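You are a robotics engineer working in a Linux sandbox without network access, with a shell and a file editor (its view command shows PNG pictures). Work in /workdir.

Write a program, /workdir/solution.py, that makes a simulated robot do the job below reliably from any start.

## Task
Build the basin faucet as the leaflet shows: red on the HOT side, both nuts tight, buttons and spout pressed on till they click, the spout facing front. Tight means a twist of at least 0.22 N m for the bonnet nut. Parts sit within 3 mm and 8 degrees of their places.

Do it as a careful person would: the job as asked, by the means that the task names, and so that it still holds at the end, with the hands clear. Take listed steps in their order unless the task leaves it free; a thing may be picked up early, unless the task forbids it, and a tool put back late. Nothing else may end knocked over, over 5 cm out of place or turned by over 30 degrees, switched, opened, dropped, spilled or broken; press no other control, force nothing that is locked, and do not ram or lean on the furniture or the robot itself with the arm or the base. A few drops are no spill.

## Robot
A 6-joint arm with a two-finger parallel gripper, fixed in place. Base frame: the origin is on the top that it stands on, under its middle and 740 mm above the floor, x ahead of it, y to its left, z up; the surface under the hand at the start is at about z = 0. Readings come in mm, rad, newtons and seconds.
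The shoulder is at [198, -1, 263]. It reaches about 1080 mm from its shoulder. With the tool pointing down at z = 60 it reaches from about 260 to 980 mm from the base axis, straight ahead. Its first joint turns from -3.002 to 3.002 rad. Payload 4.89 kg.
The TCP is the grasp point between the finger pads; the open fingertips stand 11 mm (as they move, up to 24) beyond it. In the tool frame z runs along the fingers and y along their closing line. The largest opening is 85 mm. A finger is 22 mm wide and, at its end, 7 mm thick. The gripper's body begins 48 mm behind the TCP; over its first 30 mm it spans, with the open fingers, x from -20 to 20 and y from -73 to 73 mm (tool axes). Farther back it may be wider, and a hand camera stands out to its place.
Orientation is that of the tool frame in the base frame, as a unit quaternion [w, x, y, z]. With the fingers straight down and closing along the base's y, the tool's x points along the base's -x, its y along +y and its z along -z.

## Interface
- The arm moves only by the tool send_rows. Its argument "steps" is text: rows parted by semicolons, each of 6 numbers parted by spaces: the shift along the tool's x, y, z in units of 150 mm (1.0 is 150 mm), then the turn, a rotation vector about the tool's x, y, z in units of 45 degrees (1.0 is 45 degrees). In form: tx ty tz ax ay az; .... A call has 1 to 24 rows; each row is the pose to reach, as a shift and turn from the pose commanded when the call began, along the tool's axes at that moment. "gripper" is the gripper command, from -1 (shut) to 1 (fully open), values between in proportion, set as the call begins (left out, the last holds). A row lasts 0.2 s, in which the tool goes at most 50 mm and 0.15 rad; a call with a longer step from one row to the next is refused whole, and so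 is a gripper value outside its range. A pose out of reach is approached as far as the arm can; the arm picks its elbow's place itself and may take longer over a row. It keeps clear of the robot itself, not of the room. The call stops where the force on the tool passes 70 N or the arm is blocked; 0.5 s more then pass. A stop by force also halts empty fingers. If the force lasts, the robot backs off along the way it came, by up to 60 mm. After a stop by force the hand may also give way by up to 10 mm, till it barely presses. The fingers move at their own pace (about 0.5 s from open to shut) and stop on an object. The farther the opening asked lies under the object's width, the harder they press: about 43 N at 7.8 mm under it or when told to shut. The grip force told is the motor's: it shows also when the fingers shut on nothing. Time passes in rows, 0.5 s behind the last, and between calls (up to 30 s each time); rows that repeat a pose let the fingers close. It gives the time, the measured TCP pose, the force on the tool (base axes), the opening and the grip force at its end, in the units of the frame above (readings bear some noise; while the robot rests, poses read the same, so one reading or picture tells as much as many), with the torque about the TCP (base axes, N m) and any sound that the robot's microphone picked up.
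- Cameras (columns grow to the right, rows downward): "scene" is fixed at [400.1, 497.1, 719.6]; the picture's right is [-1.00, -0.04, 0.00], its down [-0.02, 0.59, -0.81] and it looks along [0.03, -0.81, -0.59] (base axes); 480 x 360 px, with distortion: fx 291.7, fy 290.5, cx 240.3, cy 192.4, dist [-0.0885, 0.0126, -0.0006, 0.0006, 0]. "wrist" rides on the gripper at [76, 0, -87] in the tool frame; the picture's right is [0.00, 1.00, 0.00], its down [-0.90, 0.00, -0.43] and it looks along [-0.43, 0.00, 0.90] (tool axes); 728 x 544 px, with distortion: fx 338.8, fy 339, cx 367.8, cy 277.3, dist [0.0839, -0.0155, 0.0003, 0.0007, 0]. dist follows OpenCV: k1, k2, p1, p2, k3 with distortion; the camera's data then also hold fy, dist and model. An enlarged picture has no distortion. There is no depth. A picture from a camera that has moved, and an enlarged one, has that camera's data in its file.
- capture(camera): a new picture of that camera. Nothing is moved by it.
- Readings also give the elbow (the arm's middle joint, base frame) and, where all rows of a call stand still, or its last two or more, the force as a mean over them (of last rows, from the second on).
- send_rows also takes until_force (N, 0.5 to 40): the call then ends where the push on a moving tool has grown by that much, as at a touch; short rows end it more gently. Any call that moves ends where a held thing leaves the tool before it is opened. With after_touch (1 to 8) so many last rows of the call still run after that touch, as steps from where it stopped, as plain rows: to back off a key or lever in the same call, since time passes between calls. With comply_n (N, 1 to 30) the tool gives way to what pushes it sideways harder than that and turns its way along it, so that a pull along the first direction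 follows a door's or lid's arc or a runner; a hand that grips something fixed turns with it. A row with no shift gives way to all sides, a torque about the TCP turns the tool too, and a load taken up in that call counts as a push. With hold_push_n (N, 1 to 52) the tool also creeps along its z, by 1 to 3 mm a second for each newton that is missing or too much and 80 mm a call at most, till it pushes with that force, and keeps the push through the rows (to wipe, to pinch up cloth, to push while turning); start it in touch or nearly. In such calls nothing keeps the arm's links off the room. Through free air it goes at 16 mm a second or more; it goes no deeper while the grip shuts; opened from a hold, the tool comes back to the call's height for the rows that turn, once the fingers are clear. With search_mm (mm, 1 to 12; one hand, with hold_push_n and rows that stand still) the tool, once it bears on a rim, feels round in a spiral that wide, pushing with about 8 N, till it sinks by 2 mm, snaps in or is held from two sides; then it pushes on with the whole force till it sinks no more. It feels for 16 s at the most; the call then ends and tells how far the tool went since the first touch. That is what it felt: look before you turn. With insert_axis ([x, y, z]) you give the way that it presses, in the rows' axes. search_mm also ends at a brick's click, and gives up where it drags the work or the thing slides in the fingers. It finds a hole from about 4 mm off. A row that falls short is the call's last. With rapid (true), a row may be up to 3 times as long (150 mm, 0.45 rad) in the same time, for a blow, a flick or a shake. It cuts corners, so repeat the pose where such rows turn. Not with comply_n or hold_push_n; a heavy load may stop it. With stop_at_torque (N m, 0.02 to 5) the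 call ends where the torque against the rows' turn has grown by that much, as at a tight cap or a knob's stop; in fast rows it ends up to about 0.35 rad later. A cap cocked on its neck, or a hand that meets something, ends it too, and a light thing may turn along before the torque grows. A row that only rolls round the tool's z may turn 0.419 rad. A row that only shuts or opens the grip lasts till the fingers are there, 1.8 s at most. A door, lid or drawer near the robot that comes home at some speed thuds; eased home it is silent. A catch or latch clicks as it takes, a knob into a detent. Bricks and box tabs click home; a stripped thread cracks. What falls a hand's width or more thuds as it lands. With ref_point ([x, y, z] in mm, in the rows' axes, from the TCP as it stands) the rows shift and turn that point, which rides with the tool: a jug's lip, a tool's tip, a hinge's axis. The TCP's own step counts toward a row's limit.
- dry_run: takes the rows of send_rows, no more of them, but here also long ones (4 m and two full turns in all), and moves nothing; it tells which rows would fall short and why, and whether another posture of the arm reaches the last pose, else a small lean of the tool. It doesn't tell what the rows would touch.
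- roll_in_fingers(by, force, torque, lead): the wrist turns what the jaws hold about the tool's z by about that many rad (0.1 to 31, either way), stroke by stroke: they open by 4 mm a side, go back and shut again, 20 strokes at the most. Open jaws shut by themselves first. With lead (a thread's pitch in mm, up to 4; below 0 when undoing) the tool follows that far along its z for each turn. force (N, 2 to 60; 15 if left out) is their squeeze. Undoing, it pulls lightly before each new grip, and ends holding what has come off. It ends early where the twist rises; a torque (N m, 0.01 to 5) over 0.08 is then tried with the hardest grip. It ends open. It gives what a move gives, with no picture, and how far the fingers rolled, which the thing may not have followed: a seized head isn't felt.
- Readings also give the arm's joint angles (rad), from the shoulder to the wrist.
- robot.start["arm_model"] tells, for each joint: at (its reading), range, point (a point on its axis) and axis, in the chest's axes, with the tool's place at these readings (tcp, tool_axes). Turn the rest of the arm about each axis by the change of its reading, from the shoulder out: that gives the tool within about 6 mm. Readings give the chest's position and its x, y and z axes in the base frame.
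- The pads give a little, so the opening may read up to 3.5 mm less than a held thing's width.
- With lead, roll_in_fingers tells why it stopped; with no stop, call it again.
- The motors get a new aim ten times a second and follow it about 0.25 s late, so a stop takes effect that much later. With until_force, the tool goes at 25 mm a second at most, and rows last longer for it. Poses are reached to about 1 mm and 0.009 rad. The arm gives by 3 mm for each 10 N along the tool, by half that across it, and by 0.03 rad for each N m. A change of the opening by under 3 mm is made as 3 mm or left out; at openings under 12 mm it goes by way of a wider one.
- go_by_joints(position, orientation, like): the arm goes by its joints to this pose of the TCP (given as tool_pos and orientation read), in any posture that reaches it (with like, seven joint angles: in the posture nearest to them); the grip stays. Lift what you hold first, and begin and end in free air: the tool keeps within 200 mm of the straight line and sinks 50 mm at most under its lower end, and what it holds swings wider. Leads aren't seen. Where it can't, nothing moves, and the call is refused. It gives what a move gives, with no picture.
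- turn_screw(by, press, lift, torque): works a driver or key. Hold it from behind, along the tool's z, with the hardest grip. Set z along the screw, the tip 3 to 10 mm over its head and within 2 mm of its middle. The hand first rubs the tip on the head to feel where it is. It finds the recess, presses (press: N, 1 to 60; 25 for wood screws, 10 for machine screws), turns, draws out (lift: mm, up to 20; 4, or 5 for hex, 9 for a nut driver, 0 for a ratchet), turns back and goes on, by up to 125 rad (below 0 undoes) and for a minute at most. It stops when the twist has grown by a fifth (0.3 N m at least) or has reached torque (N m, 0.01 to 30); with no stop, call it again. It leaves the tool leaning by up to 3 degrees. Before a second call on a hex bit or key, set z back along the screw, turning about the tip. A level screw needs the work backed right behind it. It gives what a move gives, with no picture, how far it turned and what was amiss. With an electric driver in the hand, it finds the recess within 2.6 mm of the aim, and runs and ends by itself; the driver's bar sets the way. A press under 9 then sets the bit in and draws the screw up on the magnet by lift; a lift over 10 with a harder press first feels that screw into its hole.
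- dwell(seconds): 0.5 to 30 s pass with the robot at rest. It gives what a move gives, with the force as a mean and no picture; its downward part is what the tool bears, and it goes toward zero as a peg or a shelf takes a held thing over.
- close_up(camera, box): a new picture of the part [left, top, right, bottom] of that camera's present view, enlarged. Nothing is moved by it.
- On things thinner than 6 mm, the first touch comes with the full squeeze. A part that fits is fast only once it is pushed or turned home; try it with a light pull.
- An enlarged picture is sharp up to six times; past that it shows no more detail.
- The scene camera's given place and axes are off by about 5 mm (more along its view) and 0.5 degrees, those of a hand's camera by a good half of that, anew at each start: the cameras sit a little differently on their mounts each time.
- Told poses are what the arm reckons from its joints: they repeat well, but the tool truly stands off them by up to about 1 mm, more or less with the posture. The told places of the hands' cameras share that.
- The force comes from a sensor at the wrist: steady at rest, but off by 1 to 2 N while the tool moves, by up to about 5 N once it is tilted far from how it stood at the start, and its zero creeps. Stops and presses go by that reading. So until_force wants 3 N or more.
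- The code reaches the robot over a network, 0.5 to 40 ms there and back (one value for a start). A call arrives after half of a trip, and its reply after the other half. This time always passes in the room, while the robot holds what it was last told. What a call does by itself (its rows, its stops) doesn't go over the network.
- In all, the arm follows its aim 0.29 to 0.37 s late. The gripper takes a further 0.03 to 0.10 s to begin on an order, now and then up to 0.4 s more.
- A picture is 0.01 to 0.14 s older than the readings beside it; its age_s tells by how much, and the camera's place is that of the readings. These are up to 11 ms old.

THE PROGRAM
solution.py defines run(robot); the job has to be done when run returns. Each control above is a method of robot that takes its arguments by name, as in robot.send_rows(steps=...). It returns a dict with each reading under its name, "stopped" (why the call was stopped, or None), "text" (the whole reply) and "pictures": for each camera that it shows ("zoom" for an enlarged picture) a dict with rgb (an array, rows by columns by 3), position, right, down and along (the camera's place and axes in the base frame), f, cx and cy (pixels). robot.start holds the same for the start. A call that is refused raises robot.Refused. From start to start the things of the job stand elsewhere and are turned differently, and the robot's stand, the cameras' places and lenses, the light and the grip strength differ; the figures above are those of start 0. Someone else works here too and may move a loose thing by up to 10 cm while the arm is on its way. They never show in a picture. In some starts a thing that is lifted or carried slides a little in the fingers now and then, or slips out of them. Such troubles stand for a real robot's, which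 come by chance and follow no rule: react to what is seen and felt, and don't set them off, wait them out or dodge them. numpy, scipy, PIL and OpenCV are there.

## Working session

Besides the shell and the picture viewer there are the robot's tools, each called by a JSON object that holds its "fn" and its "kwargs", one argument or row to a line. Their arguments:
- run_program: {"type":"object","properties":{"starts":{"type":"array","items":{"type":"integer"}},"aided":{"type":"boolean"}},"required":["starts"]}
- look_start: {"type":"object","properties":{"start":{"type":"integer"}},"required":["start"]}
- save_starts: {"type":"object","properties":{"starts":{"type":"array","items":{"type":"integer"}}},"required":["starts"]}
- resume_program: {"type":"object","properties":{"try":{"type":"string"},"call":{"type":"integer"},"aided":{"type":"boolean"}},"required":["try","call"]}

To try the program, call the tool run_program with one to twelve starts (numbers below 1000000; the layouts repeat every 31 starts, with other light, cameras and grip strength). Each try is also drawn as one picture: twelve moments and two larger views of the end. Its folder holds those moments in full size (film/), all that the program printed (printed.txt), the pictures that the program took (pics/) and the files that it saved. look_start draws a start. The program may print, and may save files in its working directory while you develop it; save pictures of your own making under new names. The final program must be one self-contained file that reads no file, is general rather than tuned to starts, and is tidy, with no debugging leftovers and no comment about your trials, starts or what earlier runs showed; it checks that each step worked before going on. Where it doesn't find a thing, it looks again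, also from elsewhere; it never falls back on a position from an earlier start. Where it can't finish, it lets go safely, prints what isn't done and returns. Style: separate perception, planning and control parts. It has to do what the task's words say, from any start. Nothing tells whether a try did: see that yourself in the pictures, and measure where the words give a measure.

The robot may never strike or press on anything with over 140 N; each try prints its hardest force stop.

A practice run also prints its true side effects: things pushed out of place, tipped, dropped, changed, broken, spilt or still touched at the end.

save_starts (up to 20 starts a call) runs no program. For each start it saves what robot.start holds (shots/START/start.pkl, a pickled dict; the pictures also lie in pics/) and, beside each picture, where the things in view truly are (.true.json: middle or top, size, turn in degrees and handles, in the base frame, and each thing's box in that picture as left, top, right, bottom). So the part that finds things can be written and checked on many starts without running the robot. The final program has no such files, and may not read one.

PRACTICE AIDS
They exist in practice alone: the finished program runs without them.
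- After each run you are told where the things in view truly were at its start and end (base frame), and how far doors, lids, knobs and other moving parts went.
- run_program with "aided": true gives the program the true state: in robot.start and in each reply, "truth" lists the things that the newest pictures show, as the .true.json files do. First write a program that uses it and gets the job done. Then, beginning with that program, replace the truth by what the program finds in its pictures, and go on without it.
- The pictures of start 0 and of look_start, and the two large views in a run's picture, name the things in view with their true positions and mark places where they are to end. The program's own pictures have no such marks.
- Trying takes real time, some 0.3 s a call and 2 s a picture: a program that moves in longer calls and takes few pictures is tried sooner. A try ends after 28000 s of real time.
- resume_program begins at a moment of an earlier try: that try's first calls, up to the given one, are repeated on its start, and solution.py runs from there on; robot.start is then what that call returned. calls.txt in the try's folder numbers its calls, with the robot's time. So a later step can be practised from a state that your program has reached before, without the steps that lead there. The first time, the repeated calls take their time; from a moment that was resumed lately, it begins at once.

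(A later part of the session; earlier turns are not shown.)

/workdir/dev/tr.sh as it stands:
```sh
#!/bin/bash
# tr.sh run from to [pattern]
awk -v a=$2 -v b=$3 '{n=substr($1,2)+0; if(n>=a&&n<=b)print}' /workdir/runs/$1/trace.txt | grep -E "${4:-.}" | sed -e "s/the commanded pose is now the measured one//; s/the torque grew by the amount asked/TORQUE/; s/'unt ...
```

```bash
cd /workdir; W=200 dev/tr.sh 028_start25 0 2000 'SETBACK|build_in|grasps|bring|search|stroke|pull|check_load -> F|set_down|rub|odd' | sed 's/Grasp(\([^)]*\)).*/\1/' | cut -c1-170
```

```text
[27 64s] grasps red cartridge@[-230.5 16.3 0. ] lean0.0 q0.54 red cartridge on the HOT side -> [c0.4 o35 w17 fit1 tilt0 [ 0. 0. 55.54]
[40 87s] bring red cartridge on the HOT side -> Placing(c10.0 o35 seat0 [-400. -120. 0.]) 
[43 92s] set_down Placing(c10.0 o35 seat0 [-400. -120. 0.]) -> None 
[46 93s] grasps red cartridge@[-398.6 -120.6 0.3] lean0.0 q0.55 red cartridge on the HOT side -> [c0.3 o35 w17 fit1 tilt0 [ 0. 0. 55.54]
[57 110s] bring red cartridge on the HOT side -> Placing(c0.3 o35 seat1 [-52. 0. 38.]) 
[61 117s] build_in red cartridge on the HOT side -> None (5.6s)
[67 130s] search blue cartridge [361.65 64.23 161.2 ] -> None (5.0s)
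[70 135s] grasps blue cartridge@[-246.9 239.7 -0.3] lean0.0 q0.55 blue cartridge on the COLD side -> [c2.4 o35 w17 fit1 tilt12 [-7.9 0. 54.71]
[81 154s] bring blue cartridge on the COLD side -> Placing(c0.7 o35 seat1 [52. 0. 38.]) 
[84 176s] send 3 {'hold_push_n': 12, 'search_mm': 2} [ 49.2 1.9 105.4] j6 -0.501 F [1.5, -4.1, 8.7] Mz 0.11 w 16.4 g 37.4 the tool went since the first touch: [-0.3, 0.3,
[86 194s] send 3 {'hold_push_n': 12, 'search_mm': 3} [ 49.1 3.9 109. ] j6 -0.515 F [2.9, -0.1, 6.4] Mz 0.03 w 8.0 g 37.0 the tool went since the first touch: [1.1, -1.5, 
[87 196s] SETBACK the blue cartridge slid in the fingers
[91 203s] bring blue cartridge on the COLD side -> Placing(c10.1 o35 seat0 [-120. 160. 0.]) 
[94 208s] set_down Placing(c10.1 o35 seat0 [-120. 160. 0.]) -> None 
[97 211s] grasps blue cartridge@[-122.1 152.9 -0.2] lean0.0 q0.62 blue cartridge on the COLD side -> [c2.4 o35 w17 fit1 tilt12 [-7.9 -0. 54.71]
[108 229s] bring blue cartridge on the COLD side -> Placing(c0.7 o35 seat1 [52. 0. 38.]) 
[112 235s] build_in blue cartridge on the COLD side -> None (12.8s)
[115 239s] grasps nut@[-276.7 -45.1 0.1] lean0.0 q0.75 nut on the HOT side -> [c1.4 o54 w36 fit1 tilt0 [ 0. 0. 25.15]
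[126 254s] bring nut on the HOT side -> Placing(c0.2 o54 seat1 [-52. 0. 61.5]) 
[130 261s] stroke [362.24 64.4 69.35] 18.15 47 -> [, 2.49] 
[180 344s] pull_tight [362.24 64.4 69.35] 2.34 -> 0.47 
[183 346s] build_in nut on the HOT side -> None (2.4s)
[186 349s] grasps nut@[-188.1 -172.5 0.3] lean0.0 q0.63 nut on the COLD side -> [c4.1 o54 w36 fit1 tilt12 [-7.46 0. 25.75]
[195 363s] SETBACK the arm stopped on its way (stopped in row 5: the held thing left the tool; )
[206 383s] search nut [303.65 -9.77 145.7 ] -> None (2.7s)
[209 390s] grasps nut@[-237.3 -148.6 0.3] lean0.0 q0.67 nut on the COLD side -> [c3.9 o54 w36 fit1 tilt12 [ 7.46 -0. 25.75]
[220 408s] bring nut on the COLD side -> Placing(c0.3 o54 seat1 [52. 0. 61.5]) 
[224 415s] stroke [288.22 -9.35 68.89] 18.15 47 -> [, 2.49] 
[274 536s] pull_tight [288.22 -9.35 68.89] 2.45 -> 8.30 
[277 539s] build_in nut on the COLD side -> None (10.1s)
[280 541s] grasps cover@[ -83.5 -112.2 0.2] lean0.0 q0.51 cover on the HOT side -> [c1.4 o63 w45 fit1 tilt0 [ 0. -0. 25.9]
[291 557s] bring cover on the HOT side -> Placing(c1.4 o63 seat1 [-52. 0. 50.]) 
[296 566s] build_in cover on the HOT side -> None (2.4s)
[299 570s] grasps cover@[229.9 195.5 -0.3] lean0.0 q0.67 cover on the COLD side -> [c4.4 o63 w45 fit1 tilt12 [-2.7 -0. 25.62]
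[310 588s] bring cover on the COLD side -> Placing(c1.6 o63 seat1 [52. -0. 50.]) 
[316 600s] build_in cover on the COLD side -> None (3.8s)
[319 603s] grasps handle@[185.6 88.5 -0.1] lean0.0 q0.75 handle on the HOT side -> [c3.6 o55 w37 fit1 tilt12 [-1.98 0. 26.79]
[328 619s] SETBACK the arm stopped on its way (stopped in row 10: the held thing left the tool; )
[339 660s] odd [('handle', (71.5, 220.0), [0.0, 18.0], 180, 62.0)]
[340 660s] grasps handle@[ 8.3 135.9 -0.2] lean0.0 q0.70 handle on the HOT side -> [c0.9 o55 w37 fit1 tilt0 [ 0. -0. 26.03]
[351 677s] bring handle on the HOT side -> Placing(c0.2 o55 seat1 [-52. 0. 84.]) 
[355 683s] build_in handle on the HOT side -> None (26.9s)
[357 687s] odd [('handle', (71.5, 220.0), [0.0, 18.0], 180, 62.0)]
[362 695s] grasps handle@[ 72.6 220.9 0.8] lean0.0 q0.74 handle on the COLD side -> [c3.1 o55 w37 fit1 tilt12 [-1.98 -0. 26.79]
[373 716s] bring handle on the COLD side -> Placing(c0.4 o55 seat1 [52. 0. 84.]) 
[377 723s] build_in handle on the COLD side -> None (5.0s)
[379 727s] odd [('handle', (50.8, -0.6), [84.0, 102.0], 180, -45.0)]
[380 727s] grasps red button@[293.2 173.7 -0.3] lean0.0 q0.86 red button on the HOT side -> [c1.4 o36 w18 fit1 tilt0 [ 0. -0. 27.51]
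[391 743s] bring red button on the HOT side -> Placing(c0.3 o36 seat1 [-52. 0. 103.5]) 
[402 756s] build_in red button on the HOT side -> None (2.3s)
[404 760s] odd [('handle', (50.8, -0.6), [84.0, 102.0], 180, -45.0)]
[405 760s] grasps blue button@[111.8 174.7 -0.2] lean0.0 q0.88 blue button on the COLD side -> [c4.3 o36 w18 fit1 tilt12 [-7.46 0. 27.36]
[416 776s] bring blue button on the COLD side -> Placing(c0.4 o36 seat1 [ 52. 0. 103.5]) 
[428 796s] SETBACK the arm stopped on its way (fell short)
[431 798s] build_in blue button on the COLD side -> None (3.7s)
[433 802s] odd [('handle', (51.5, -1.3), [84.0, 102.0], 180, -45.0)]
[438 811s] grasps seal@[-302.7 225.7 0.8] lean0.0 q0.71 spout seal -> [c3.9 o43 w25 fit1 tilt12 [-7.04 -0. 26.84]
[450 830s] bring spout seal -> Placing(c0.3 o43 seat1 [ 0. -6. 67.]) 
[455 841s] build_in spout seal -> None (3.7s)
[457 844s] odd [('handle', (51.5, -1.3), [84.0, 102.0], 180, -45.0)]
[462 856s] grasps spout@[-225.8 92.5 21.8] lean2.9 q0.54 spout -> [c0.4 o34 w16 fit1 tilt0 [ 3. 0. 118.07]
[474 882s] bring spout -> Placing(c0.4 o34 seat1 [ 0. -6. 59.]) 
[477 893s] send 3 {'hold_push_n': 12, 'search_mm': 2} [ -0.9 -12.1 178.4] j6 -2.765 F [-0.4, 0.6, 1.3] Mz 0.02 w 16.0 g 36.7 the tool went since the first touch: [-0.1, 1
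[482 899s] build_in spout -> None (7.3s)
[484 903s] odd [('handle', (51.5, -1.3), [84.0, 102.0], 180, -45.0)]
[489 910s] grasps rod@[-281.3 96.1 4.5] lean2.1 q0.56 lift rod -> [c3.3 o31 w13 fit1 tilt0 [ 0. -0. 119.63]
[501 929s] bring lift rod -> Placing(c2.8 o31 seat1 [ 0. 18. 28.]) 
[510 949s] SETBACK the rod isn't down on its seat
[520 980s] grasps rod@[-0. 18.1 32.6] lean0.3 q0.46 lift rod -> [c4.4 o31 w13 fit1 tilt0 [ 0. 0. 119.63]
[531 997s] bring lift rod -> Placing(c2.6 o31 seat1 [ 0. 18. 28.]) 
[534 1011s] send 3 {'hold_push_n': 12, 'search_mm': 2} [ 0.8 20.2 151.2] j6 -2.813 F [0.2, 0.4, 0.8] Mz 0.01 w 12.8 g 36.9 the tool went since the first touch: [-1.2, -0.
[536 1020s] send 3 {'hold_push_n': 12, 'search_mm': 3} [ 2.5 12.1 151. ] j6 -2.812 F [1.8, 0.7, 8.6] Mz 0.02 w 12.8 g 37.1 the tool went since the first touch: [-7.7, 4.6
[538 1038s] send 3 {'hold_push_n': 12, 'search_mm': 4} [ 2.1 16.6 148.4] j6 -2.796 F [2.5, 1.5, 5.8] Mz 0.02 w 12.8 g 37.0 the tool went since the first touch: [2.3, -3.0
[544 1048s] build_in lift rod -> None (18.7s)
```

```bash
cd /workdir; R=028_start25; W=170 dev/tr.sh $R 33 39 | grep -v bench; echo; W=200 dev/tr.sh $R 76 88 | grep -v bench; echo; W=150 dev/tr.sh $R 170 181; echo;  W=190 dev/tr.sh $R 266 277
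```

```text
[33 74s] send 1 {g: -1.0} [-230.2 16.6 55.9] j6 0.094 F [0.0, 0.7, 1.0] Mz 0.0 w 16.8 g 36.9 
[34 74s] truth [('tridge', (-230.0, 16.5), 0.0, 0, -123.0)]
[34 74s] fit_in_hand -> red cartridge@[-230.2 16.9 0. ] lean0.3 q0.90 
[34 74s] check_load 3.50 -> True 
[37 79s] truth [('tridge', (-52.5, -0.7), 92.0, 1, -138.0)]
[37 79s] fit_in_hand -> red cartridge@[-50.1 -2.5 98.2] lean1.3 q0.43 
[37 79s] fit_slipped -> red cartridge@[-51.6 1. 90. ] lean0.9 q0.72 
[37 79s] check_load -> False 
[38 81s] send 2 [-52. -0.2 176. ] j6 0.019 F [0.2, 0.3, -0.5] Mz -0.02 w 16.8 g 36.7 

[76 147s] send 1 {g: -1.0} [-251.2 240.5 54.6] j6 -0.628 F [0.3, 1.1, 1.5] Mz 0.02 w 16.8 g 36.7 
[77 147s] truth [('tridge', (-247.4, 238.4), 0.0, 1, 109.0)]
[77 147s] fit_in_hand -> blue cartridge@[-246.7 239.6 -0.3] lean0.6 q0.86 
[77 147s] check_load 3.50 -> True 
[80 153s] truth [('tridge', (51.5, 0.2), 85.0, 1, 79.0)]
[80 153s] fit_in_hand -> blue cartridge@[51.3 1.3 97.5] lean0.2 q0.47 
[80 153s] check_load -> True 
[81 154s] send 2 [ 50. 2.3 152.6] j6 -0.52 F [0.6, 1.2, -0.2] Mz 0.02 w 16.4 g 36.4 
[81 154s] bring blue cartridge on the COLD side -> Placing(c0.7 o35 seat1 [52. 0. 38.]) 
[82 158s] send 17 {uf: 5} [ 49.2 2.4 105.4] j6 -0.518 F [0.7, 1.2, 1.3] Mz 0.03 w 16.4 g 37.2 stopped in row 14: touch
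[83 159s] send 5 {uf: 7} [ 49.2 2.4 105.4] j6 -0.518 F [0.6, 1.2, 1.5] Mz 0.04 w 16.4 g 36.5 stopped in row 2: touch
[84 176s] send 3 {'hold_push_n': 12, 'search_mm': 2} [ 49.2 1.9 105.4] j6 -0.501 F [1.5, -4.1, 8.7] Mz 0.11 w 16.4 g 37.4 the tool went since the first touch: [-0.3, 0.3, 0.0]
[85 177s] send 5 {uf: 12} [ 49. 1.9 105.4] j6 -0.508 F [3.5, -1.3, -0.3] Mz 0.04 w 16.4 g 36.7 stopped in row 3: touch
[86 194s] send 3 {'hold_push_n': 12, 'search_mm': 3} [ 49.1 3.9 109. ] j6 -0.515 F [2.9, -0.1, 6.4] Mz 0.03 w 8.0 g 37.0 the tool went since the first touch: [1.1, -1.5, 3.4]
[87 196s] send 6 {uf: 12} [ 49. 3. 108.7] j6 -0.504 F [2.1, -1.2, 0.1] Mz 0.01 w 8.0 g 36.9 stopped in row 3: touch
[87 196s] SETBACK the blue cartridge slid in the fingers

[170 331s] send 1 {g: -0.22} [-52.2 -0.6 83.9] j6 -2.534 F [-0.7, 0.2, 0.6] Mz -0.02 w 35.9 g 17.0 
[171 333s] send 8 {'stop_at_torque': 0.15} [-52.1 -0.5 83.3] j6 -0.192 F [0.4, 0.3, -0.1] Mz 0.04 w 35.9 g 17.3 
[172 334s] send 1 {g: 0.11} [-52.1 -0.5 83.2] j6 -0.192 F [0.4, 0.2, 0.0] Mz 0.01 w 47.2 g 0.0 
[174 338s] send 2 [-52.5 -0.4 83. ] j6 -2.534 F [-0.1, 0.3, 0.1] Mz 0.01 w 47.2 g 0.2 
[175 339s] send 1 {g: -0.22} [-52.1 -0.5 83. ] j6 -2.536 F [0.0, 0.3, 0.0] Mz -0.01 w 35.3 g 16.6 
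[176 340s] send 8 {'stop_at_torque': 0.15} [-52.1 -0.5 83. ] j6 -2.332 F [0.3, 0.1, -0.4] Mz -0.1 w 35.7 g 19.0 stopped in row 3: TORQUE; 
[177 341s] send 1 {g: -1.0} [-52.1 -0.5 83. ] j6 -2.351 F [1.0, 0.1, -0.5] Mz 0.03 w 35.7 g 34.2 
[178 342s] send 2 [-52.1 -0.5 83. ] j6 -2.328 F [-0.9, 0.6, 1.6] Mz 0.27 w 35.7 g 33.7 
[179 343s] send 2 [-52.1 -0.5 83. ] j6 -2.313 F [0.2, 0.0, -0.6] Mz 0.49 w 35.7 g 34.5 
[180 344s] send 2 [-52.1 -0.5 82.9] j6 -2.295 F [-0.2, 0.0, -0.2] Mz 0.5 w 35.7 g 34.0 
[180 344s] pull_tight [362.24 64.4 69.35] 2.34 -> 0.47 
[181 345s] send 1 {g: 0.11} [-52.1 -0.5 82.9] j6 -2.278 F [0.1, 0.5, -0.2] Mz 0.01 w 46.8 g 0.2 

[266 523s] send 18 {'stop_at_torque': 0.15} [55.1 5.6 81.1] j6 0.326 F [1.3, 3.2, -1.8] Mz 0.16 w 35.9 g 17.1 
[267 525s] send 1 {g: 0.11} [55.6 6.6 81.7] j6 0.328 F [0.0, 0.2, 0.5] Mz 0.01 w 47.2 g 0.0 
[269 531s] send 2 [45.8 -2. 81.9] j6 -1.258 F [-0.4, 1.3, -1.1] Mz 0.05 w 47.2 g 0.1 
[270 532s] send 1 {g: -0.22} [45.7 -2.4 81.1] j6 -1.258 F [-3.7, 0.3, 0.0] Mz 0.03 w 35.3 g 17.2 
[271 533s] send 18 {'stop_at_torque': 0.15} [45.6 -1.7 80.8] j6 -1.169 F [-0.6, 3.6, -1.5] Mz -0.02 w 35.7 g 18.1 stopped in row 3: TORQUE; 
[272 534s] send 1 {g: -1.0} [45.6 -1.7 80.8] j6 -1.176 F [0.3, 1.2, -1.6] Mz 0.08 w 35.7 g 34.5 
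[273 535s] send 2 [45.4 -1.5 81.1] j6 -1.154 F [-1.7, 2.5, 0.2] Mz 0.49 w 35.7 g 34.5 
[274 536s] send 2 [45.4 -1.4 81.1] j6 -1.141 F [-0.8, 0.8, -1.0] Mz 0.53 w 35.7 g 34.8 
[274 536s] pull_tight [288.22 -9.35 68.89] 2.45 -> 8.30 
[275 537s] send 1 {g: 0.11} [45.4 -1.2 81.1] j6 -1.124 F [-0.5, 1.7, -0.5] Mz 0.07 w 47.7 g 0.0 
[277 539s] truth [('tridge', (52.2, -0.6), 38.0, 0, 52.0), ('et nut', (51.5, -1.3), 57.0, 0, -14.0)]
[277 539s] part_on_axis -> nut@[51.6 -0.3 56.3] lean0.1 q0.70 
[277 539s] inspect nut on the COLD side -> nut@[51.6 -0.3 56.3] lean0.1 q0.70 
[277 539s] build_in nut on the COLD side -> None (10.1s)
```

```bash
cd /workdir; wc -l src/*.py; cat src/80_skills.py
```

```text
   114 src/00_head.py
   276 src/10_shapes.py
   148 src/20_view.py
   170 src/25_fit.py
   133 src/30_overhead.py
   198 src/40_parts.py
   115 src/45_bench.py
   105 src/50_kinematics.py
   339 src/55_planning.py
   153 src/70_arm.py
   473 src/80_skills.py
    21 src/90_run.py
  2245 total
# =====================================================================================================================
# Control: looking, taking and fitting
# =====================================================================================================================

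HIGH = 360.0  # above everything on the bench
CALIBRATION_POSES = ((0, HIGH, 0.0), (0, 230, 0.0), (0, 230, 2.1), (0, 230, -2.1), (90, 300, -1.0))  # x, z, roll
SURVEY_SPOTS = ((250, -170), (-250, -170), (-250, 130), (250, 130))
SEARCH_SPOTS = ((0, 120), (-300, 280), (-430, 30), (-300, -100), (0, -80), (300, -100), (430, 30), (300, 280))
SEAL_GRIP = 22.8
TIGHT_TWIST, LEAST_TWIST = 0.28, 0.24  # N m
ATTEMPTS = 7
MOST_PRESS = 50.0
MOST_RISE, MOST_SKEW = 2.8, 0.07
CLICKS, SNAP_FITS = ("snap", "click"), ("red button", "blue button", "spout")


class Worker:
    """The robot at its bench, with what it knows and what it holds."""

    def __init__(self, robot):
        self.arm = Arm(robot)
        self.camera = Camera(robot, self.arm)
        self.kinematics = self.arm.kinematics
        self.bench, self.grasp = None, None
        self.failed_grasps, self.been_to_seat = 0, False

    def planner(self, without=None):
        return Planner(self.bench, self.kinematics, self.arm.aim, without)

    def move(self, poses, opening=None):
        if not self.arm.follow(poses, opening):
            raise Setback(f"the arm stopped on its way ({self.arm.stopped})")

    def route_to(self, tool, opening=None):
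        return self.planner().space.route(self.arm.aim, tool, max(round(self.arm.opening), opening or 0),
                                          self.grasp and self.grasp.load)

    def travel(self, tool, opening=None):
        self.move(self.route_to(tool, opening), opening)

    def look_from(self, tool, opening=None):
        """Goes to a viewpoint, or as near to it as the arm gets."""
        self.arm.follow(self.route_to(tool, opening), opening)

    def go_straight(self, tool, step=30.0):
        self.move(paced([self.arm.aim, tool], step, 0.12))

    def rise_clear(self):
        self.arm.line(self.kinematics.within_reach(shifted(self.arm.aim, (HIGH - self.arm.aim[2, 3]) * Z)))

    # ----- Looking -----------------------------------------------------------------------------------------------

    def find_bench(self):
        """Finds the faucet's body and calibrates the hand camera on it."""
        arm, kinematics = self.arm, self.kinematics
        guesses = [pose[:3, 3] for pose in body_guesses([self.camera.scene])]
        start = heading(arm.pose[:3, 3] - kinematics.shoulder)
        ring = [kinematics.shoulder + 550 * level(start + swing) for swing in np.arange(0.4, 2.5, 0.5)]
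        self.rise_clear()
        for place in guesses + ring:
            over = pointing_down((*place[:2], HIGH), heading(place - kinematics.shoulder))
            arm.follow(kinematics.sweep(arm.aim, kinematics.within_reach(over)), MOST_OPENING)
            body = find_body(self.camera.wide(), place)
            if body is not None and self.calibrate(body):
                return
        raise Setback("the faucet's body wasn't found")

    def calibrate(self, body):
        tools, views = [], []
        for x, z, roll in CALIBRATION_POSES:
            tool = self.kinematics.within_reach(self.kinematics.pose(carry(body, (x, 0, z)), -Z, roll))
            self.arm.follow(self.kinematics.sweep(self.arm.aim, tool))
            tools.append(self.arm.pose)
            views.append(self.camera.zoom(carry(body, 60 * Z), 90))
        self.rise_clear()
        error, mount, body = adjust_camera(views, body)
        if error > 0.35:
            return False
        self.camera.mount, self.bench = mount, Bench(body)
        self.arm.adopt_offset(reading_offset(tools, views))
        return True

    def look_down(self, spot, facing, height=HIGH):
        """A wide view from above a spot, which like the heading is given in the body's frame."""
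        tool = self.bench.body @ pointing_down((*spot, height), facing)
        self.look_from(self.kinematics.within_reach(tool), MOST_OPENING)
        return self.camera.wide()

    def survey(self):
        """Maps the bench."""
        bench, views = self.bench, []
        side = np.sign(carry(inverse(bench.body), self.arm.pose[:3, 3])[0]) or 1
        for facing in (np.pi / 2, np.pi / 4, 3 * np.pi / 4):
            views += [self.look_down((side * x, y), facing) for x, y in SURVEY_SPOTS]
            bench.leaflet = find_leaflet(views, bench.body)
            bench.update_rack(views, bench.body[:3, 3], 560)
            if bench.leaflet is not None and bench.rack is not None:
                break
        for view in views:
            bench.update(view, view.eye, 520)

    def search(self, kind, near):
        """Looks for a part round a place, then all over the table, then on the faucet's body and on the rack."""
        bench = self.bench
        for tool in self.planner().viewpoints(Part("nut", rigid(near * [1, 1, 0])), 260)[:3]:
            self.look_from(tool, MOST_OPENING)
            bench.update(self.camera.wide(), near, 330)
            if bench.candidates(kind):
                return
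        for facing, (x, y) in product((np.pi / 2, -np.pi / 2), SEARCH_SPOTS):
            view = self.look_down((x, y - 40 * np.sin(facing)), facing, 320)
            if kind in RACKED:
                bench.update_rack([view], view.eye, 350)
            bench.update(view, view.eye, 450)
            if bench.candidates(kind):
                return
        for stand in (pose for pose in (bench.body, bench.rack) if pose is not None):
            for tool in self.planner().viewpoints(Part("nut", stand), 230)[:4]:
                self.look_from(tool, MOST_OPENING)
                bench.update_tops(self.camera.zoom(carry(stand, 30 * Z), 125), kind)
            if bench.candidates(kind):
                return
        raise Setback(f"no {kind} was found")

    def close_view(self, part):
        return self.camera.zoom(part.middle, part.shape.radius + 12)

    def sight(self, expected):
        """Goes over a loose part and measures it; None if it isn't there."""
        bench, kind = self.bench, expected.kind
        first, *others = self.planner(expected).viewpoints(expected, 75 if expected in bench.racked() else 125)[:3]
        self.look_from(first, 60)
        wide = self.camera.wide()
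        if expected in bench.racked():
            bench.update_rack([wide], expected.middle, 300)
        bench.update(wide, expected.middle, 220)
        part = min(bench.candidates(kind), key=lambda other: gap(other.pose, expected.pose), default=None)
        if part is None or gap(part.pose, expected.pose) > 50:
            return None
        views = [self.close_view(part)]
        seen = pinpoint(views[0], part)
        if kind in (*RACKED, "seal") or part.lean > 0.1 or seen.score < 0.7 or self.failed_grasps:
            for tool in others:
                self.look_from(tool)
                views.append(self.close_view(part))
            seen = fit_freely(views, part)
        if seen.score < 0.25:
            bench.forget(part)
            return None
        part.pose = seen.pose
        return part

    def find(self, kind):
        near = self.arm.pose[:3, 3]
        for _ in range(6):
            if not self.bench.candidates(kind):
                self.search(kind, near)
            expected = self.bench.candidates(kind)[0]
            part, near = self.sight(expected), expected.middle
            if part is not None:
                return part
        raise Setback(f"no {kind} was seen clearly")

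    def inspect(self, seat, most_rise=8):
        """The part that stands on a seat or up to so far above it, if there is one. Unless it is clearly down, it is
        looked at from up to four sides."""
        stances, views = seat.stances(self.bench.body), []
        expected, planner = Part(seat.kind, shifted(stances[0], most_rise / 2 * Z)), self.planner()
        tools = planner.viewpoints(expected, 60)[:4]
        if gap(self.arm.pose, stances[0]) < 30 and planner.space.hidden(expected, carry(self.arm.pose, CAMERA_AT)) < 0.4:
            tools = [None] + [tool for tool in tools if angle_between(tool[:3, 0], self.arm.pose[:3, 0]) > 0.5]
        for tool in tools:
            if tool is not None:
                self.look_from(tool, 60)
            views.append(self.camera.zoom(expected.middle, expected.shape.radius + most_rise / 2 + 8))
            part = part_on_axis(views, seat.kind, stances, most_rise)
            if part.score > 0.45 and self.is_down(part, seat) and (len(views) > 1 or not seat.play):
                break
        return part if part.score > 0.3 else None

    def rise(self, part, seat):
        return carry(inverse(self.bench.body), part.pose[:3, 3])[2] - seat.at[2]

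    def is_down(self, part, seat):
        """Whether a part is as far down as it goes before it is screwed or pressed on."""
        return part is not None and self.rise(part, seat) < MOST_RISE + (0 if seat.kind == "seal" else seat.rest)

    def is_home(self, part, seat):
        return part is not None and self.rise(part, seat) < MOST_RISE

    # ----- Taking and carrying -----------------------------------------------------------------------------------

    def take(self, part, seat):
        """Grips a part and lifts it. Each failure brings another grasp to the fore."""
        arm, grasps = self.arm, self.planner(part).grasps(part, seat)
        first = self.failed_grasps % max(1, len(grasps))
        self.failed_grasps += 1
        for grasp in grasps[first:] + grasps[:first]:
            tool = grasp.tool_for(part.pose)
            way = self.route_to(standoff(tool, part), grasp.opening)
            if arm.can_follow([*way, tool]):
                break
        else:
            part.score /= 2
            raise Setback(f"there is no room to take the {part.kind}")
        self.move(way, grasp.opening)
        seen = pinpoint(self.close_view(part), part)
        if seen.score < 0.25 or gap(seen.pose, part.pose) > 4:
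            raise Setback(f"the {part.kind} is no longer where it was")
        tool = grasp.tool_for(seen.pose)
        outer = standoff(tool, seen)
        self.go_straight(outer)
        if not arm.line(tool, 5, until_force=6) and separation(arm.pose, tool) > 2.5:
            self.go_straight(outer)
            raise Setback(f"the fingers met something on their way to the {part.kind}")
        width = arm.pinch(SEAL_GRIP) if part.kind == "seal" else arm.grip(0)
        if abs(width + 0.5 - grasp.width) > 3.5:
            arm.grip(grasp.opening)
            self.go_straight(outer)
            raise Setback(f"the fingers closed to {width:.0f} mm and missed the {part.kind}")
        self.bench.forget(part)
        self.grasp = replace(grasp, load=Part(part.kind, inverse(arm.pose) @ seen.pose), closed_to=width)
        self.failed_grasps = 0
        self.check_load(3.5)
        self.go_straight(shifted(arm.aim, 32 * (seen.pose[:3, 2] if seen.lean < 0.2 else Z)), 12)

    def held(self):
        return Part(self.grasp.load.kind, self.arm.pose @ self.grasp.load.pose)

    def check_load(self, leeway=1.8):
        """Looks how the held part sits in the hand and tells whether that is as before. A part that has slid will be
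        set down and taken anew, but for one that can't stand on the table."""
        grasp, expected, tool, opening = self.grasp, self.held(), self.arm.pose, self.arm.opening
        if opening < 1.5:
            self.grasp = None
            raise Setback(f"the {expected.kind} slipped out of the fingers")
        view, tall = self.close_view(expected), expected.kind in RACKED
        seen = fit_in_hand(view, expected, tool)
        steady = (abs(opening - grasp.closed_to) < 0.9 and seen.score > 0.35
                  and np.linalg.norm(seen.middle - expected.middle) < leeway + tall)
        if not steady:
            seen = fit_slipped(view, expected, tool)
            grasp.can_fit, grasp.closed_to = tall and seen.score > 0.4, opening
            if seen.score <= 0.4:
                seen = Part(seen.kind, shifted(expected.pose, -SAG / 2 * Z))
        grasp.load = Part(seen.kind, inverse(tool) @ seen.pose)
        return steady

    def bring(self, seat):
        """Carries the held part to over its seat, or over a free spot if it has to be taken anew."""
        near = self.held().middle
        for _ in range(4):
            placing = self.planner().placing(self.grasp, seat, near)
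            if placing is None:
                break
            hover = shifted(placing.pose, (seat.hover - placing.pose[2, 3] if placing.on_seat else 30) * Z)
            self.been_to_seat |= placing.on_seat
            self.travel(self.grasp.tool_for(hover))
            if not placing.on_seat or self.check_load():
                self.go_straight(self.grasp.tool_for(hover))
                return placing
            self.go_straight(shifted(self.arm.aim, SAG * Z))
        raise Setback(f"no way was found to set the {seat.kind} down")

    def set_down(self, placing):
        """Lowers the held part onto the table and lets go of it."""
        self.lower(placing.pose, 4, SAG)
        self.bench.loose.append(Part(self.release(placing.opening).kind, placing.pose, LEAST_SCORE))

    # ----- Fitting -----------------------------------------------------------------------------------------------

    def height_over(self, pose):
        return self.held().pose[2, 3] - pose[2, 3]

    def lower(self, pose, push, beyond=3.5):
        """Lowers the held part to a pose and a little beyond, or till it bears with this force."""
        self.arm.shift(-(self.height_over(pose) + beyond) * Z, 4, until_force=push)

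    def insert(self, seat, pose):
        """Lowers the held part onto its seat, feeling for the way in where it catches."""
        arm, slack = self.arm, 5 if seat.kind == "spout" else 2.5
        if seat.kind == "seal":
            return self.lower(pose, 12, 0)
        self.lower(pose, 5)
        for reach in (0, 2, 3, 4):
            if abs(arm.opening - self.grasp.closed_to) > 1.5:
                raise Setback(f"the {seat.kind} slid in the fingers")
            if self.height_over(pose) < slack or arm.heard(*CLICKS):
                return
            if reach:
                arm.push([arm.aim] * 3, 12, search_mm=reach)
            self.lower(pose, 12 if reach else 7)
        if self.height_over(pose) > slack:
            self.grasp.can_fit = seat.kind in RACKED
            raise Setback(f"the {seat.kind} stuck {self.height_over(pose):.0f} mm above its seat")

    def press(self, travel):
        """Pushes down, harder each time, till something clicks."""
        deepest = self.arm.aim[2, 3] - travel
        for push in (12, 20, 30, 40):
            if not self.arm.heard(*CLICKS):
                self.arm.shift((deepest - 0.4 * push - self.arm.aim[2, 3]) * Z, 2.5, until_force=push)
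        if not self.arm.heard(*CLICKS):
            self.arm.push([self.arm.aim] * 15, MOST_PRESS)

    def release(self, opening):
        part, self.grasp = self.held(), None
        self.arm.grip(opening)
        self.go_straight(standoff(self.arm.aim, part))
        return part

    def reach_down(self, point, opening, height, without=None):
        """Brings the fingertips to so high over a point and returns the pose that has them at it."""
        tool = self.planner(without).fingertips_at(point, opening)
        self.travel(shifted(tool, height * Z), opening)
        return tool

    def press_button(self, button):
        """Presses a button home with the tips of the shut fingers."""
        tool = self.reach_down(carry(button.pose, (button.shape.hull[:, 2].max() + 5) * Z), 0, 15, button)
        self.go_straight(tool)
        self.press(10)
        self.go_straight(shifted(tool, 25 * Z))

    def rub_seal_on(self):
        """Circles the shut fingertips on the spigot's end, which works a seal that has caught there over it."""
        arm = self.arm
        tool = self.reach_down(carry(self.bench.body, (*SPIGOT_AT, SPIGOT_TOP + 2)), 0, 25)
        arm.line(tool, 2.5, until_force=5)
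        middle = arm.aim
        arm.push([shifted(middle, 3 * level(step * np.pi / 4)) for step in range(22)] + [middle] * 2, 10)
        self.go_straight(shifted(tool, 35 * Z), 10)

    def push_seal_down(self, seat):
        """Runs the fingertips down both sides of the spigot."""
        tool = self.reach_down(carry(self.bench.body, seat.at + SHAPES["seal"].hull[:, 2].max() * Z), 19, 35)
        self.arm.line(tool, 3, until_force=8)
        self.go_straight(shifted(tool, 45 * Z), 10)

    def tighten(self, nut):
        """Runs a nut down its thread stroke by stroke and pulls it tight."""
        arm, (band,) = self.arm, BANDS["nut"]
        middle, opening = carry(nut.pose, band.spot), band.width + 11
        start, stroke = self.planner(nut).stroke(middle, fingertip(band.width) - band.depth, opening)
        turned, twist, whole_way = 0.0, 0.0, 2 * np.pi * THREAD_LENGTH / THREAD_PITCH
        self.travel(shifted(start, 45 * Z), opening)
        arm.line(start, 5, until_force=6)
        while twist < LEAST_TWIST and turned < 2 * whole_way:
            arm.swing(middle, -swung(start, arm.aim))
            self.go_straight(shifted(start, -THREAD_LENGTH * min(1, turned / whole_way) * Z))
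            if abs(arm.grip(band.width - 3) + 0.5 - band.width) > 2:
                arm.grip(opening)
                break
            ran_freely = arm.swing(middle, stroke - 0.15, stop_at_torque=0.15)
            if not ran_freely or turned > whole_way:
                twist = self.pull_tight(middle, stroke + 0.05 - swung(start, arm.aim))
            turned += max(0.3, swung(start, arm.aim))
            arm.grip(opening)
        self.go_straight(shifted(arm.aim, 60 * Z))
        if twist < LEAST_TWIST:
            raise Setback("the nut didn't come tight")

    def pull_tight(self, middle, most_angle):
        """Turns the nut in small steps with a firm grip and returns the twist that it bore in the last two."""
        arm, start, twists = self.arm, self.arm.aim, [0.0, 0.0]
        arm.grip(0)
        while min(twists[-2:]) < TIGHT_TWIST and swung(start, arm.aim) < most_angle:
            arm.swing(middle, 0.018 if twists[-1] > 0.12 else 0.036)
            twists.append(arm.twist_about(middle))
            if len(twists) > 9 and max(twists[-3:]) < max(twists[:-3]) + 0.02:
                break
        return min(twists[-2:])

    def skew(self, handle):
        return wrap(heading(handle.pose[:3, 0]) - heading(self.bench.body[:3, 0]), np.pi / 2)

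    def square_up(self, handle):
        """Turns a fitted handle till its arms are square to the body."""
        arm, grasps = self.arm, self.planner(self.bench.fitted_at(handle)).ways_to_take(handle, 0.0)
        if not grasps:
            raise Setback("there is no room to turn the handle")
        tool = grasps[0].tool_for(handle.pose)
        self.travel(shifted(tool, 50 * Z), grasps[0].opening)
        arm.line(tool, 5, until_force=6)
        arm.grip(grasps[0].width - 3)
        arm.swing(handle.middle, self.skew(handle), stop_at_torque=0.3)
        arm.grip(grasps[0].opening)
        self.go_straight(shifted(arm.aim, 50 * Z))

    def put_on(self, seat, part):
        """Takes a part to its seat, by way of the table if it has to be gripped anew."""
        for _ in range(6):
            if self.grasp is None:
                self.take(part or self.find(seat.kind), seat)
            placing, part = self.bring(seat), None
            if placing.on_seat:
                break
            self.set_down(placing)
        else:
            raise Setback(f"the {seat.kind} couldn't be taken in a way to fit it")
        self.insert(seat, placing.pose)
        if seat.kind == "spout":
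            self.press(22)
        self.release(placing.opening)

    def make_fast(self, seat):
        """Sees to it that the part on a seat is home, tight or clicked in."""
        part = self.inspect(seat)
        if seat.kind == "seal":
            for remedy in (self.rub_seal_on, partial(self.push_seal_down, seat)) * 2:
                if not self.is_home(part, seat):
                    remedy()
                    part = self.inspect(seat)
        if not self.is_down(part, seat):
            raise Setback(f"the {seat.kind} isn't down on its seat")
        if seat.kind == "nut":
            self.tighten(part)
            part = self.inspect(seat)
        elif "button" in seat.kind and not self.arm.heard(*CLICKS):
            self.press_button(part)
            part = self.inspect(seat)
        elif seat.kind == "handle" and abs(self.skew(part)) > MOST_SKEW:
            self.square_up(part)
            part = self.inspect(seat)
        if not self.is_home(part, seat) or seat.kind == "handle" and abs(self.skew(part)) > MOST_SKEW:
            raise Setback(f"the {seat.kind} isn't home")
        if seat.kind in SNAP_FITS and not self.arm.heard(*CLICKS):
            raise Setback(f"the {seat.kind} didn't click")

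    def build_in(self, seat):
        """Does one step of the leaflet. After a setback it goes on from what it then finds."""
        self.arm.sounds.clear()
        self.failed_grasps, self.been_to_seat = 0, False
        for attempt in range(ATTEMPTS):
            try:
                if attempt:
                    self.recover()
                there = self.inspect(seat, 30) if self.been_to_seat and self.grasp is None else None
                if not self.is_down(there, seat) and (there is None or seat.kind != "seal"):
                    self.put_on(seat, there)
                self.make_fast(seat)
                self.bench.fitted.append(Part(seat.kind, seat.poses(self.bench.body)[0]))
                return
            except (Setback, self.arm.robot.Refused) as setback:
                print(f"{seat.name}: {setback}")
        raise Setback(f"the {seat.name} failed {ATTEMPTS} times")

    def recover(self):
        """Gets the hand clear after a setback, and finds out whether it still holds its part."""
        arm = self.arm
        if arm.opening < 1.5 or "left the tool" in (arm.stopped or ""):
            self.grasp = None
        arm.line(self.kinematics.within_reach(shifted(arm.aim, 40 * Z)), 10)
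        if self.grasp is not None:
            self.check_load()

    def check_handles(self):
        """Squares up any handle that the later work has turned."""
        for seat in LEAFLET_STEPS:
            part = self.inspect(seat) if seat.kind == "handle" else None
            if part is not None and abs(self.skew(part)) > MOST_SKEW:
                self.square_up(part)

    def let_go(self):
        """Sets down what the hand still holds and takes the hand clear of the work."""
        self.recover()
        placing = self.grasp and self.planner().on_table(self.grasp, self.held().middle)
        if placing:
            self.travel(self.grasp.tool_for(shifted(placing.pose, 30 * Z)))
            self.set_down(placing)
        self.rise_clear()
```

```bash
cd /workdir; cat src/00_head.py src/70_arm.py src/90_run.py
```

```text
"""Builds the basin faucet as its leaflet shows. Lengths are in mm, angles in rad, forces in N."""
from dataclasses import dataclass, replace
from functools import cache, cached_property, partial
from itertools import product

import cv2
import numpy as np
from scipy.spatial import KDTree
from scipy.spatial.distance import cdist
from scipy.spatial.transform import Rotation


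class Setback(Exception):
    """A step didn't go as planned."""


# =====================================================================================================================
# Geometry: poses are 4 x 4 matrices
# =====================================================================================================================

X, Y, Z = np.eye(3)


def rigid(shift=(0, 0, 0), turn=(0, 0, 0)):
    """The pose made of a shift and a rotation vector."""
    pose = np.eye(4)
    pose[:3, :3] = cv2.Rodrigues(np.array(turn, float))[0]
    pose[:3, 3] = shift
    return pose


def frame(x_axis, z_axis, origin=(0, 0, 0)):
    """The pose with this z axis and an x axis as near as can be to the given one."""
    z = unit(z_axis)
    y = unit(np.cross(z, x_axis))
    pose = np.eye(4)
    pose[:3] = np.column_stack([np.cross(y, z), y, z, origin])
    return pose


def inverse(pose):
    back = np.eye(4)
    back[:3, :3] = pose[:3, :3].T
    back[:3, 3] = -pose[:3, :3].T @ pose[:3, 3]
    return back


def carry(pose, points):
    return np.asarray(points, float) @ pose[:3, :3].T + pose[:3, 3]


def shifted(pose, shift):
    """The pose moved along the axes of its parent frame."""
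    moved = pose.copy()
    moved[:3, 3] += shift
    return moved


def turn_of(pose):
    return Rotation.from_matrix(pose[:3, :3]).as_rotvec()


def blend(start, end, share):
    """The pose at this share of the straight way from start to end."""
    step = inverse(start) @ end
    return start @ rigid(share * step[:3, 3], share * turn_of(step))


def unit(vectors):
    vectors = np.asarray(vectors, float)
    return vectors / np.maximum(np.linalg.norm(vectors, axis=-1, keepdims=True), 1e-9)


def heading(vector):
    return np.arctan2(vector[1], vector[0])


def level(angle):
    return np.array([np.cos(angle), np.sin(angle), 0.0])


def wrap(angle, period=2 * np.pi):
    return (angle + period / 2) % period - period / 2


def angle_between(first, second):
    return float(np.arccos(np.clip(unit(first) @ unit(second), -1, 1)))


def swung(start, end):
    """How far a pose has turned clockwise round the vertical, going by its level y axis."""
    return wrap(heading(start[:3, 1]) - heading(end[:3, 1]))


def gap(first, second):
    """Level distance between the origins of two poses."""
    return float(np.linalg.norm(first[:2, 3] - second[:2, 3]))


def separation(first, second):
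    """How far two poses are apart, with a turn counted as its sweep at 100 mm."""
    step = inverse(first) @ second
    return float(np.linalg.norm(step[:3, 3]) + 100 * np.linalg.norm(cv2.Rodrigues(step[:3, :3])[0]))


def lattice(xs, ys, zs):
    return np.stack(np.meshgrid(xs, ys, zs, indexing="ij"), -1).reshape(-1, 3).astype(float)


def ramp(values, low, high):
    """0 at low, 1 at high, straight in between."""
    return np.clip((values - low) / (high - low), 0, 1)


# =====================================================================================================================
# Control: the arm, the gripper and the hand camera
# =====================================================================================================================

AIM_STEP, AIM_TURN = 1.0, 0.009
USUAL_TABLE_COLOUR = np.array([-0.13, -0.26, 4.9])


class Arm:
    """Moves the tool and keeps the latest readings. Rows count from the commanded pose, which the arm follows in
    steps of a millimetre and half a degree, so that pose is tracked beside the measured one."""

    def __init__(self, robot):
        self.robot = robot
        self.kinematics = Kinematics(robot.start)
        self.offset, self.sounds = np.zeros(3), []
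        self.note(robot.start)
        self.aim = self.pose

    def note(self, reply):
        w, x, y, z = reply["orientation"]
        self.pose = rigid(reply["tool_pos"] + self.offset, Rotation.from_quat([x, y, z, w]).as_rotvec())
        self.opening, self.stopped = reply["width"], reply["stopped"]
        self.force, self.moment = np.array(reply["wrist_force"]), np.array(reply["moment"])
        self.listen(reply)

    def listen(self, reply):
        self.sounds += [line for line in reply["text"].splitlines() if line.startswith("heard")]

    def heard(self, *words):
        return any(word in sound for word in words for sound in self.sounds)

    def adopt_offset(self, offset):
        self.offset, self.pose, self.aim = offset, shifted(self.pose, offset), shifted(self.aim, offset)

    def as_text(self, poses):
        rows, turn = [], np.zeros(3)
        for step in (inverse(self.aim) @ pose for pose in poses):
            turn = min((turn_of(step) + laps * 2 * np.pi * unit(turn_of(step)) for laps in (0, -1, 1)),
                       key=lambda option: np.linalg.norm(option - turn))
            rows.append(" ".join(f"{value:.6f}" for value in (*step[:3, 3] / 150, *turn / (np.pi / 4))))
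        return "; ".join(rows)

    def rows(self, poses, opening=None, **options):
        """One call through these poses."""
        if opening is not None:
            options["gripper"] = float(np.clip(2 * opening / MOST_OPENING - 1, -1, 1))
        reply = self.robot.send_rows(steps=self.as_text(poses), **options)
        self.note(reply)
        if "on the row's line" in reply["text"]:
            self.aim = min(paced([self.aim, *poses], 0.2, 0.002), key=lambda pose: separation(pose, self.pose))
        elif self.stopped or "hold_push_n" in options:
            self.aim = self.pose
        else:
            self.aim = poses[-1]
        if np.linalg.norm(self.force) < 4:
            self.stopped = self.stopped or ("fell short" if separation(self.aim, self.pose) > 8 else None)
            self.correct_aim()

    def correct_aim(self):
        shift, turn = self.pose[:3, 3] - self.aim[:3, 3], turn_of(self.pose @ inverse(self.aim))
        shift, turn = (off - np.clip(off, -most, most) for off, most in ((shift, 0.7 * AIM_STEP), (turn, 0.7 * AIM_TURN)))
        self.aim = rigid(self.aim[:3, 3] + shift, turn) @ shifted(self.aim, -self.aim[:3, 3])

    def follow(self, poses, opening=None, **options):
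        """Goes through the poses and comes to rest; tells whether nothing stopped it."""
        poses = [*poses, poses[-1]]
        for first in range(0, len(poses), 24):
            self.rows(poses[first:first + 24], opening, **options)
            if self.stopped:
                return False
        return True

    def line(self, end, step=35.0, **options):
        return self.follow(paced([self.aim, end], step, 0.12), **options)

    def shift(self, by, step=35.0, **options):
        return self.line(shifted(self.aim, by), step, **options)

    def swing(self, point, angle, **options):
        """Turns the tool clockwise round the vertical through a point."""
        straight = self.aim[2, 2] < -0.9995
        axis = self.aim if straight else frame(X, -Z, point)
        angles = np.linspace(0, angle, 1 + max(1, int(np.ceil(abs(angle) / (0.35 if straight else 0.14)))))[1:]
        return self.follow([axis @ rigid(turn=step * Z) @ inverse(axis) @ self.aim for step in angles], **options)

    def push(self, poses, force, **options):
        """Goes through the poses while pushing straight down."""
        self.rows(poses, hold_push_n=force, insert_axis=[float(share) for share in -self.aim[2, :3]], **options)

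    def twist_about(self, point):
        """The torque on the tool about the vertical through a point."""
        return float(self.moment[2] + np.cross(self.pose[:3, 3] - point, self.force)[2])

    def grip(self, opening):
        self.rows([self.aim], opening)
        return self.opening

    def pinch(self, opening):
        """Closes on something soft to about this opening, which the fingers only hit from near by."""
        asked = opening
        for _ in range(4):
            self.grip(opening + 6)
            miss = self.grip(asked) - opening
            if abs(miss) < 0.7:
                break
            asked -= 0.7 * np.clip(miss, -1.5, 1.5)
        return self.opening

    def can_follow(self, poses):
        chosen = np.unique(np.linspace(0, len(poses) - 1, 24).round().astype(int))
        return not self.robot.dry_run(steps=self.as_text([poses[index] for index in chosen])).get("would fall short")


class Camera:
    """Takes pictures with the hand camera, corrected for the way it truly sits on its mount."""

    def __init__(self, robot, arm):
        self.robot, self.arm, self.mount = robot, arm, np.eye(4)
        self.scene, self.lens = (View.of(robot.start["pictures"][name]) for name in ("scene", "wrist"))
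        self.scene.learn_table_colour(USUAL_TABLE_COLOUR)
        self.table_colour = self.scene.table_colour
        self.on_tool = inverse(arm.pose) @ self.lens.pose

    def _view(self, reply, name):
        self.arm.listen(reply)
        view = View.of(reply["pictures"][name])
        view.pose = view.pose @ self.mount
        view.learn_table_colour(self.table_colour)
        return view

    def wide(self):
        view = self._view(self.robot.capture(camera="wrist"), "wrist")
        self.table_colour = view.table_colour
        self.mask_fingers(view, 2)
        return view

    def zoom(self, point, radius):
        """A close view of so many mm round a point."""
        lens = replace(self.lens, pose=self.arm.pose @ self.on_tool)
        size = np.array(lens.rgb.shape[1::-1])
        half = np.minimum(max(1.1 * radius * lens.scale_at(point), 45) * size / size[1], size / 2)
        middle = np.clip(lens.project(point), half, size - half)
        box = [float(edge) for edge in (*(middle - half), *(middle + half))]
        view = self._view(self.robot.close_up(camera="wrist", box=box), "zoom")
        self.mask_fingers(view, 0.5)
        return view

    def mask_fingers(self, view, margin):
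        for box in hand_boxes(round(self.arm.opening))[:FINGER_BOXES]:
            view.cover(carry(self.arm.pose, box_corners(box)), margin)


# =====================================================================================================================
# The job
# =====================================================================================================================


def run(robot):
    worker, to_do = Worker(robot), list(LEAFLET_STEPS)
    try:
        worker.find_bench()
        worker.survey()
        while to_do:
            worker.build_in(to_do[0])
            to_do.pop(0)
        worker.check_handles()
    except (Setback, robot.Refused) as trouble:
        print(f"Giving up: {trouble}.")
    try:
        worker.let_go()
    except (Setback, robot.Refused) as trouble:
        print(f"The hand couldn't be taken clear: {trouble}.")
    print("Not done: " + ", ".join(seat.name for seat in to_do) + "." if to_do else "The faucet is built.")
```

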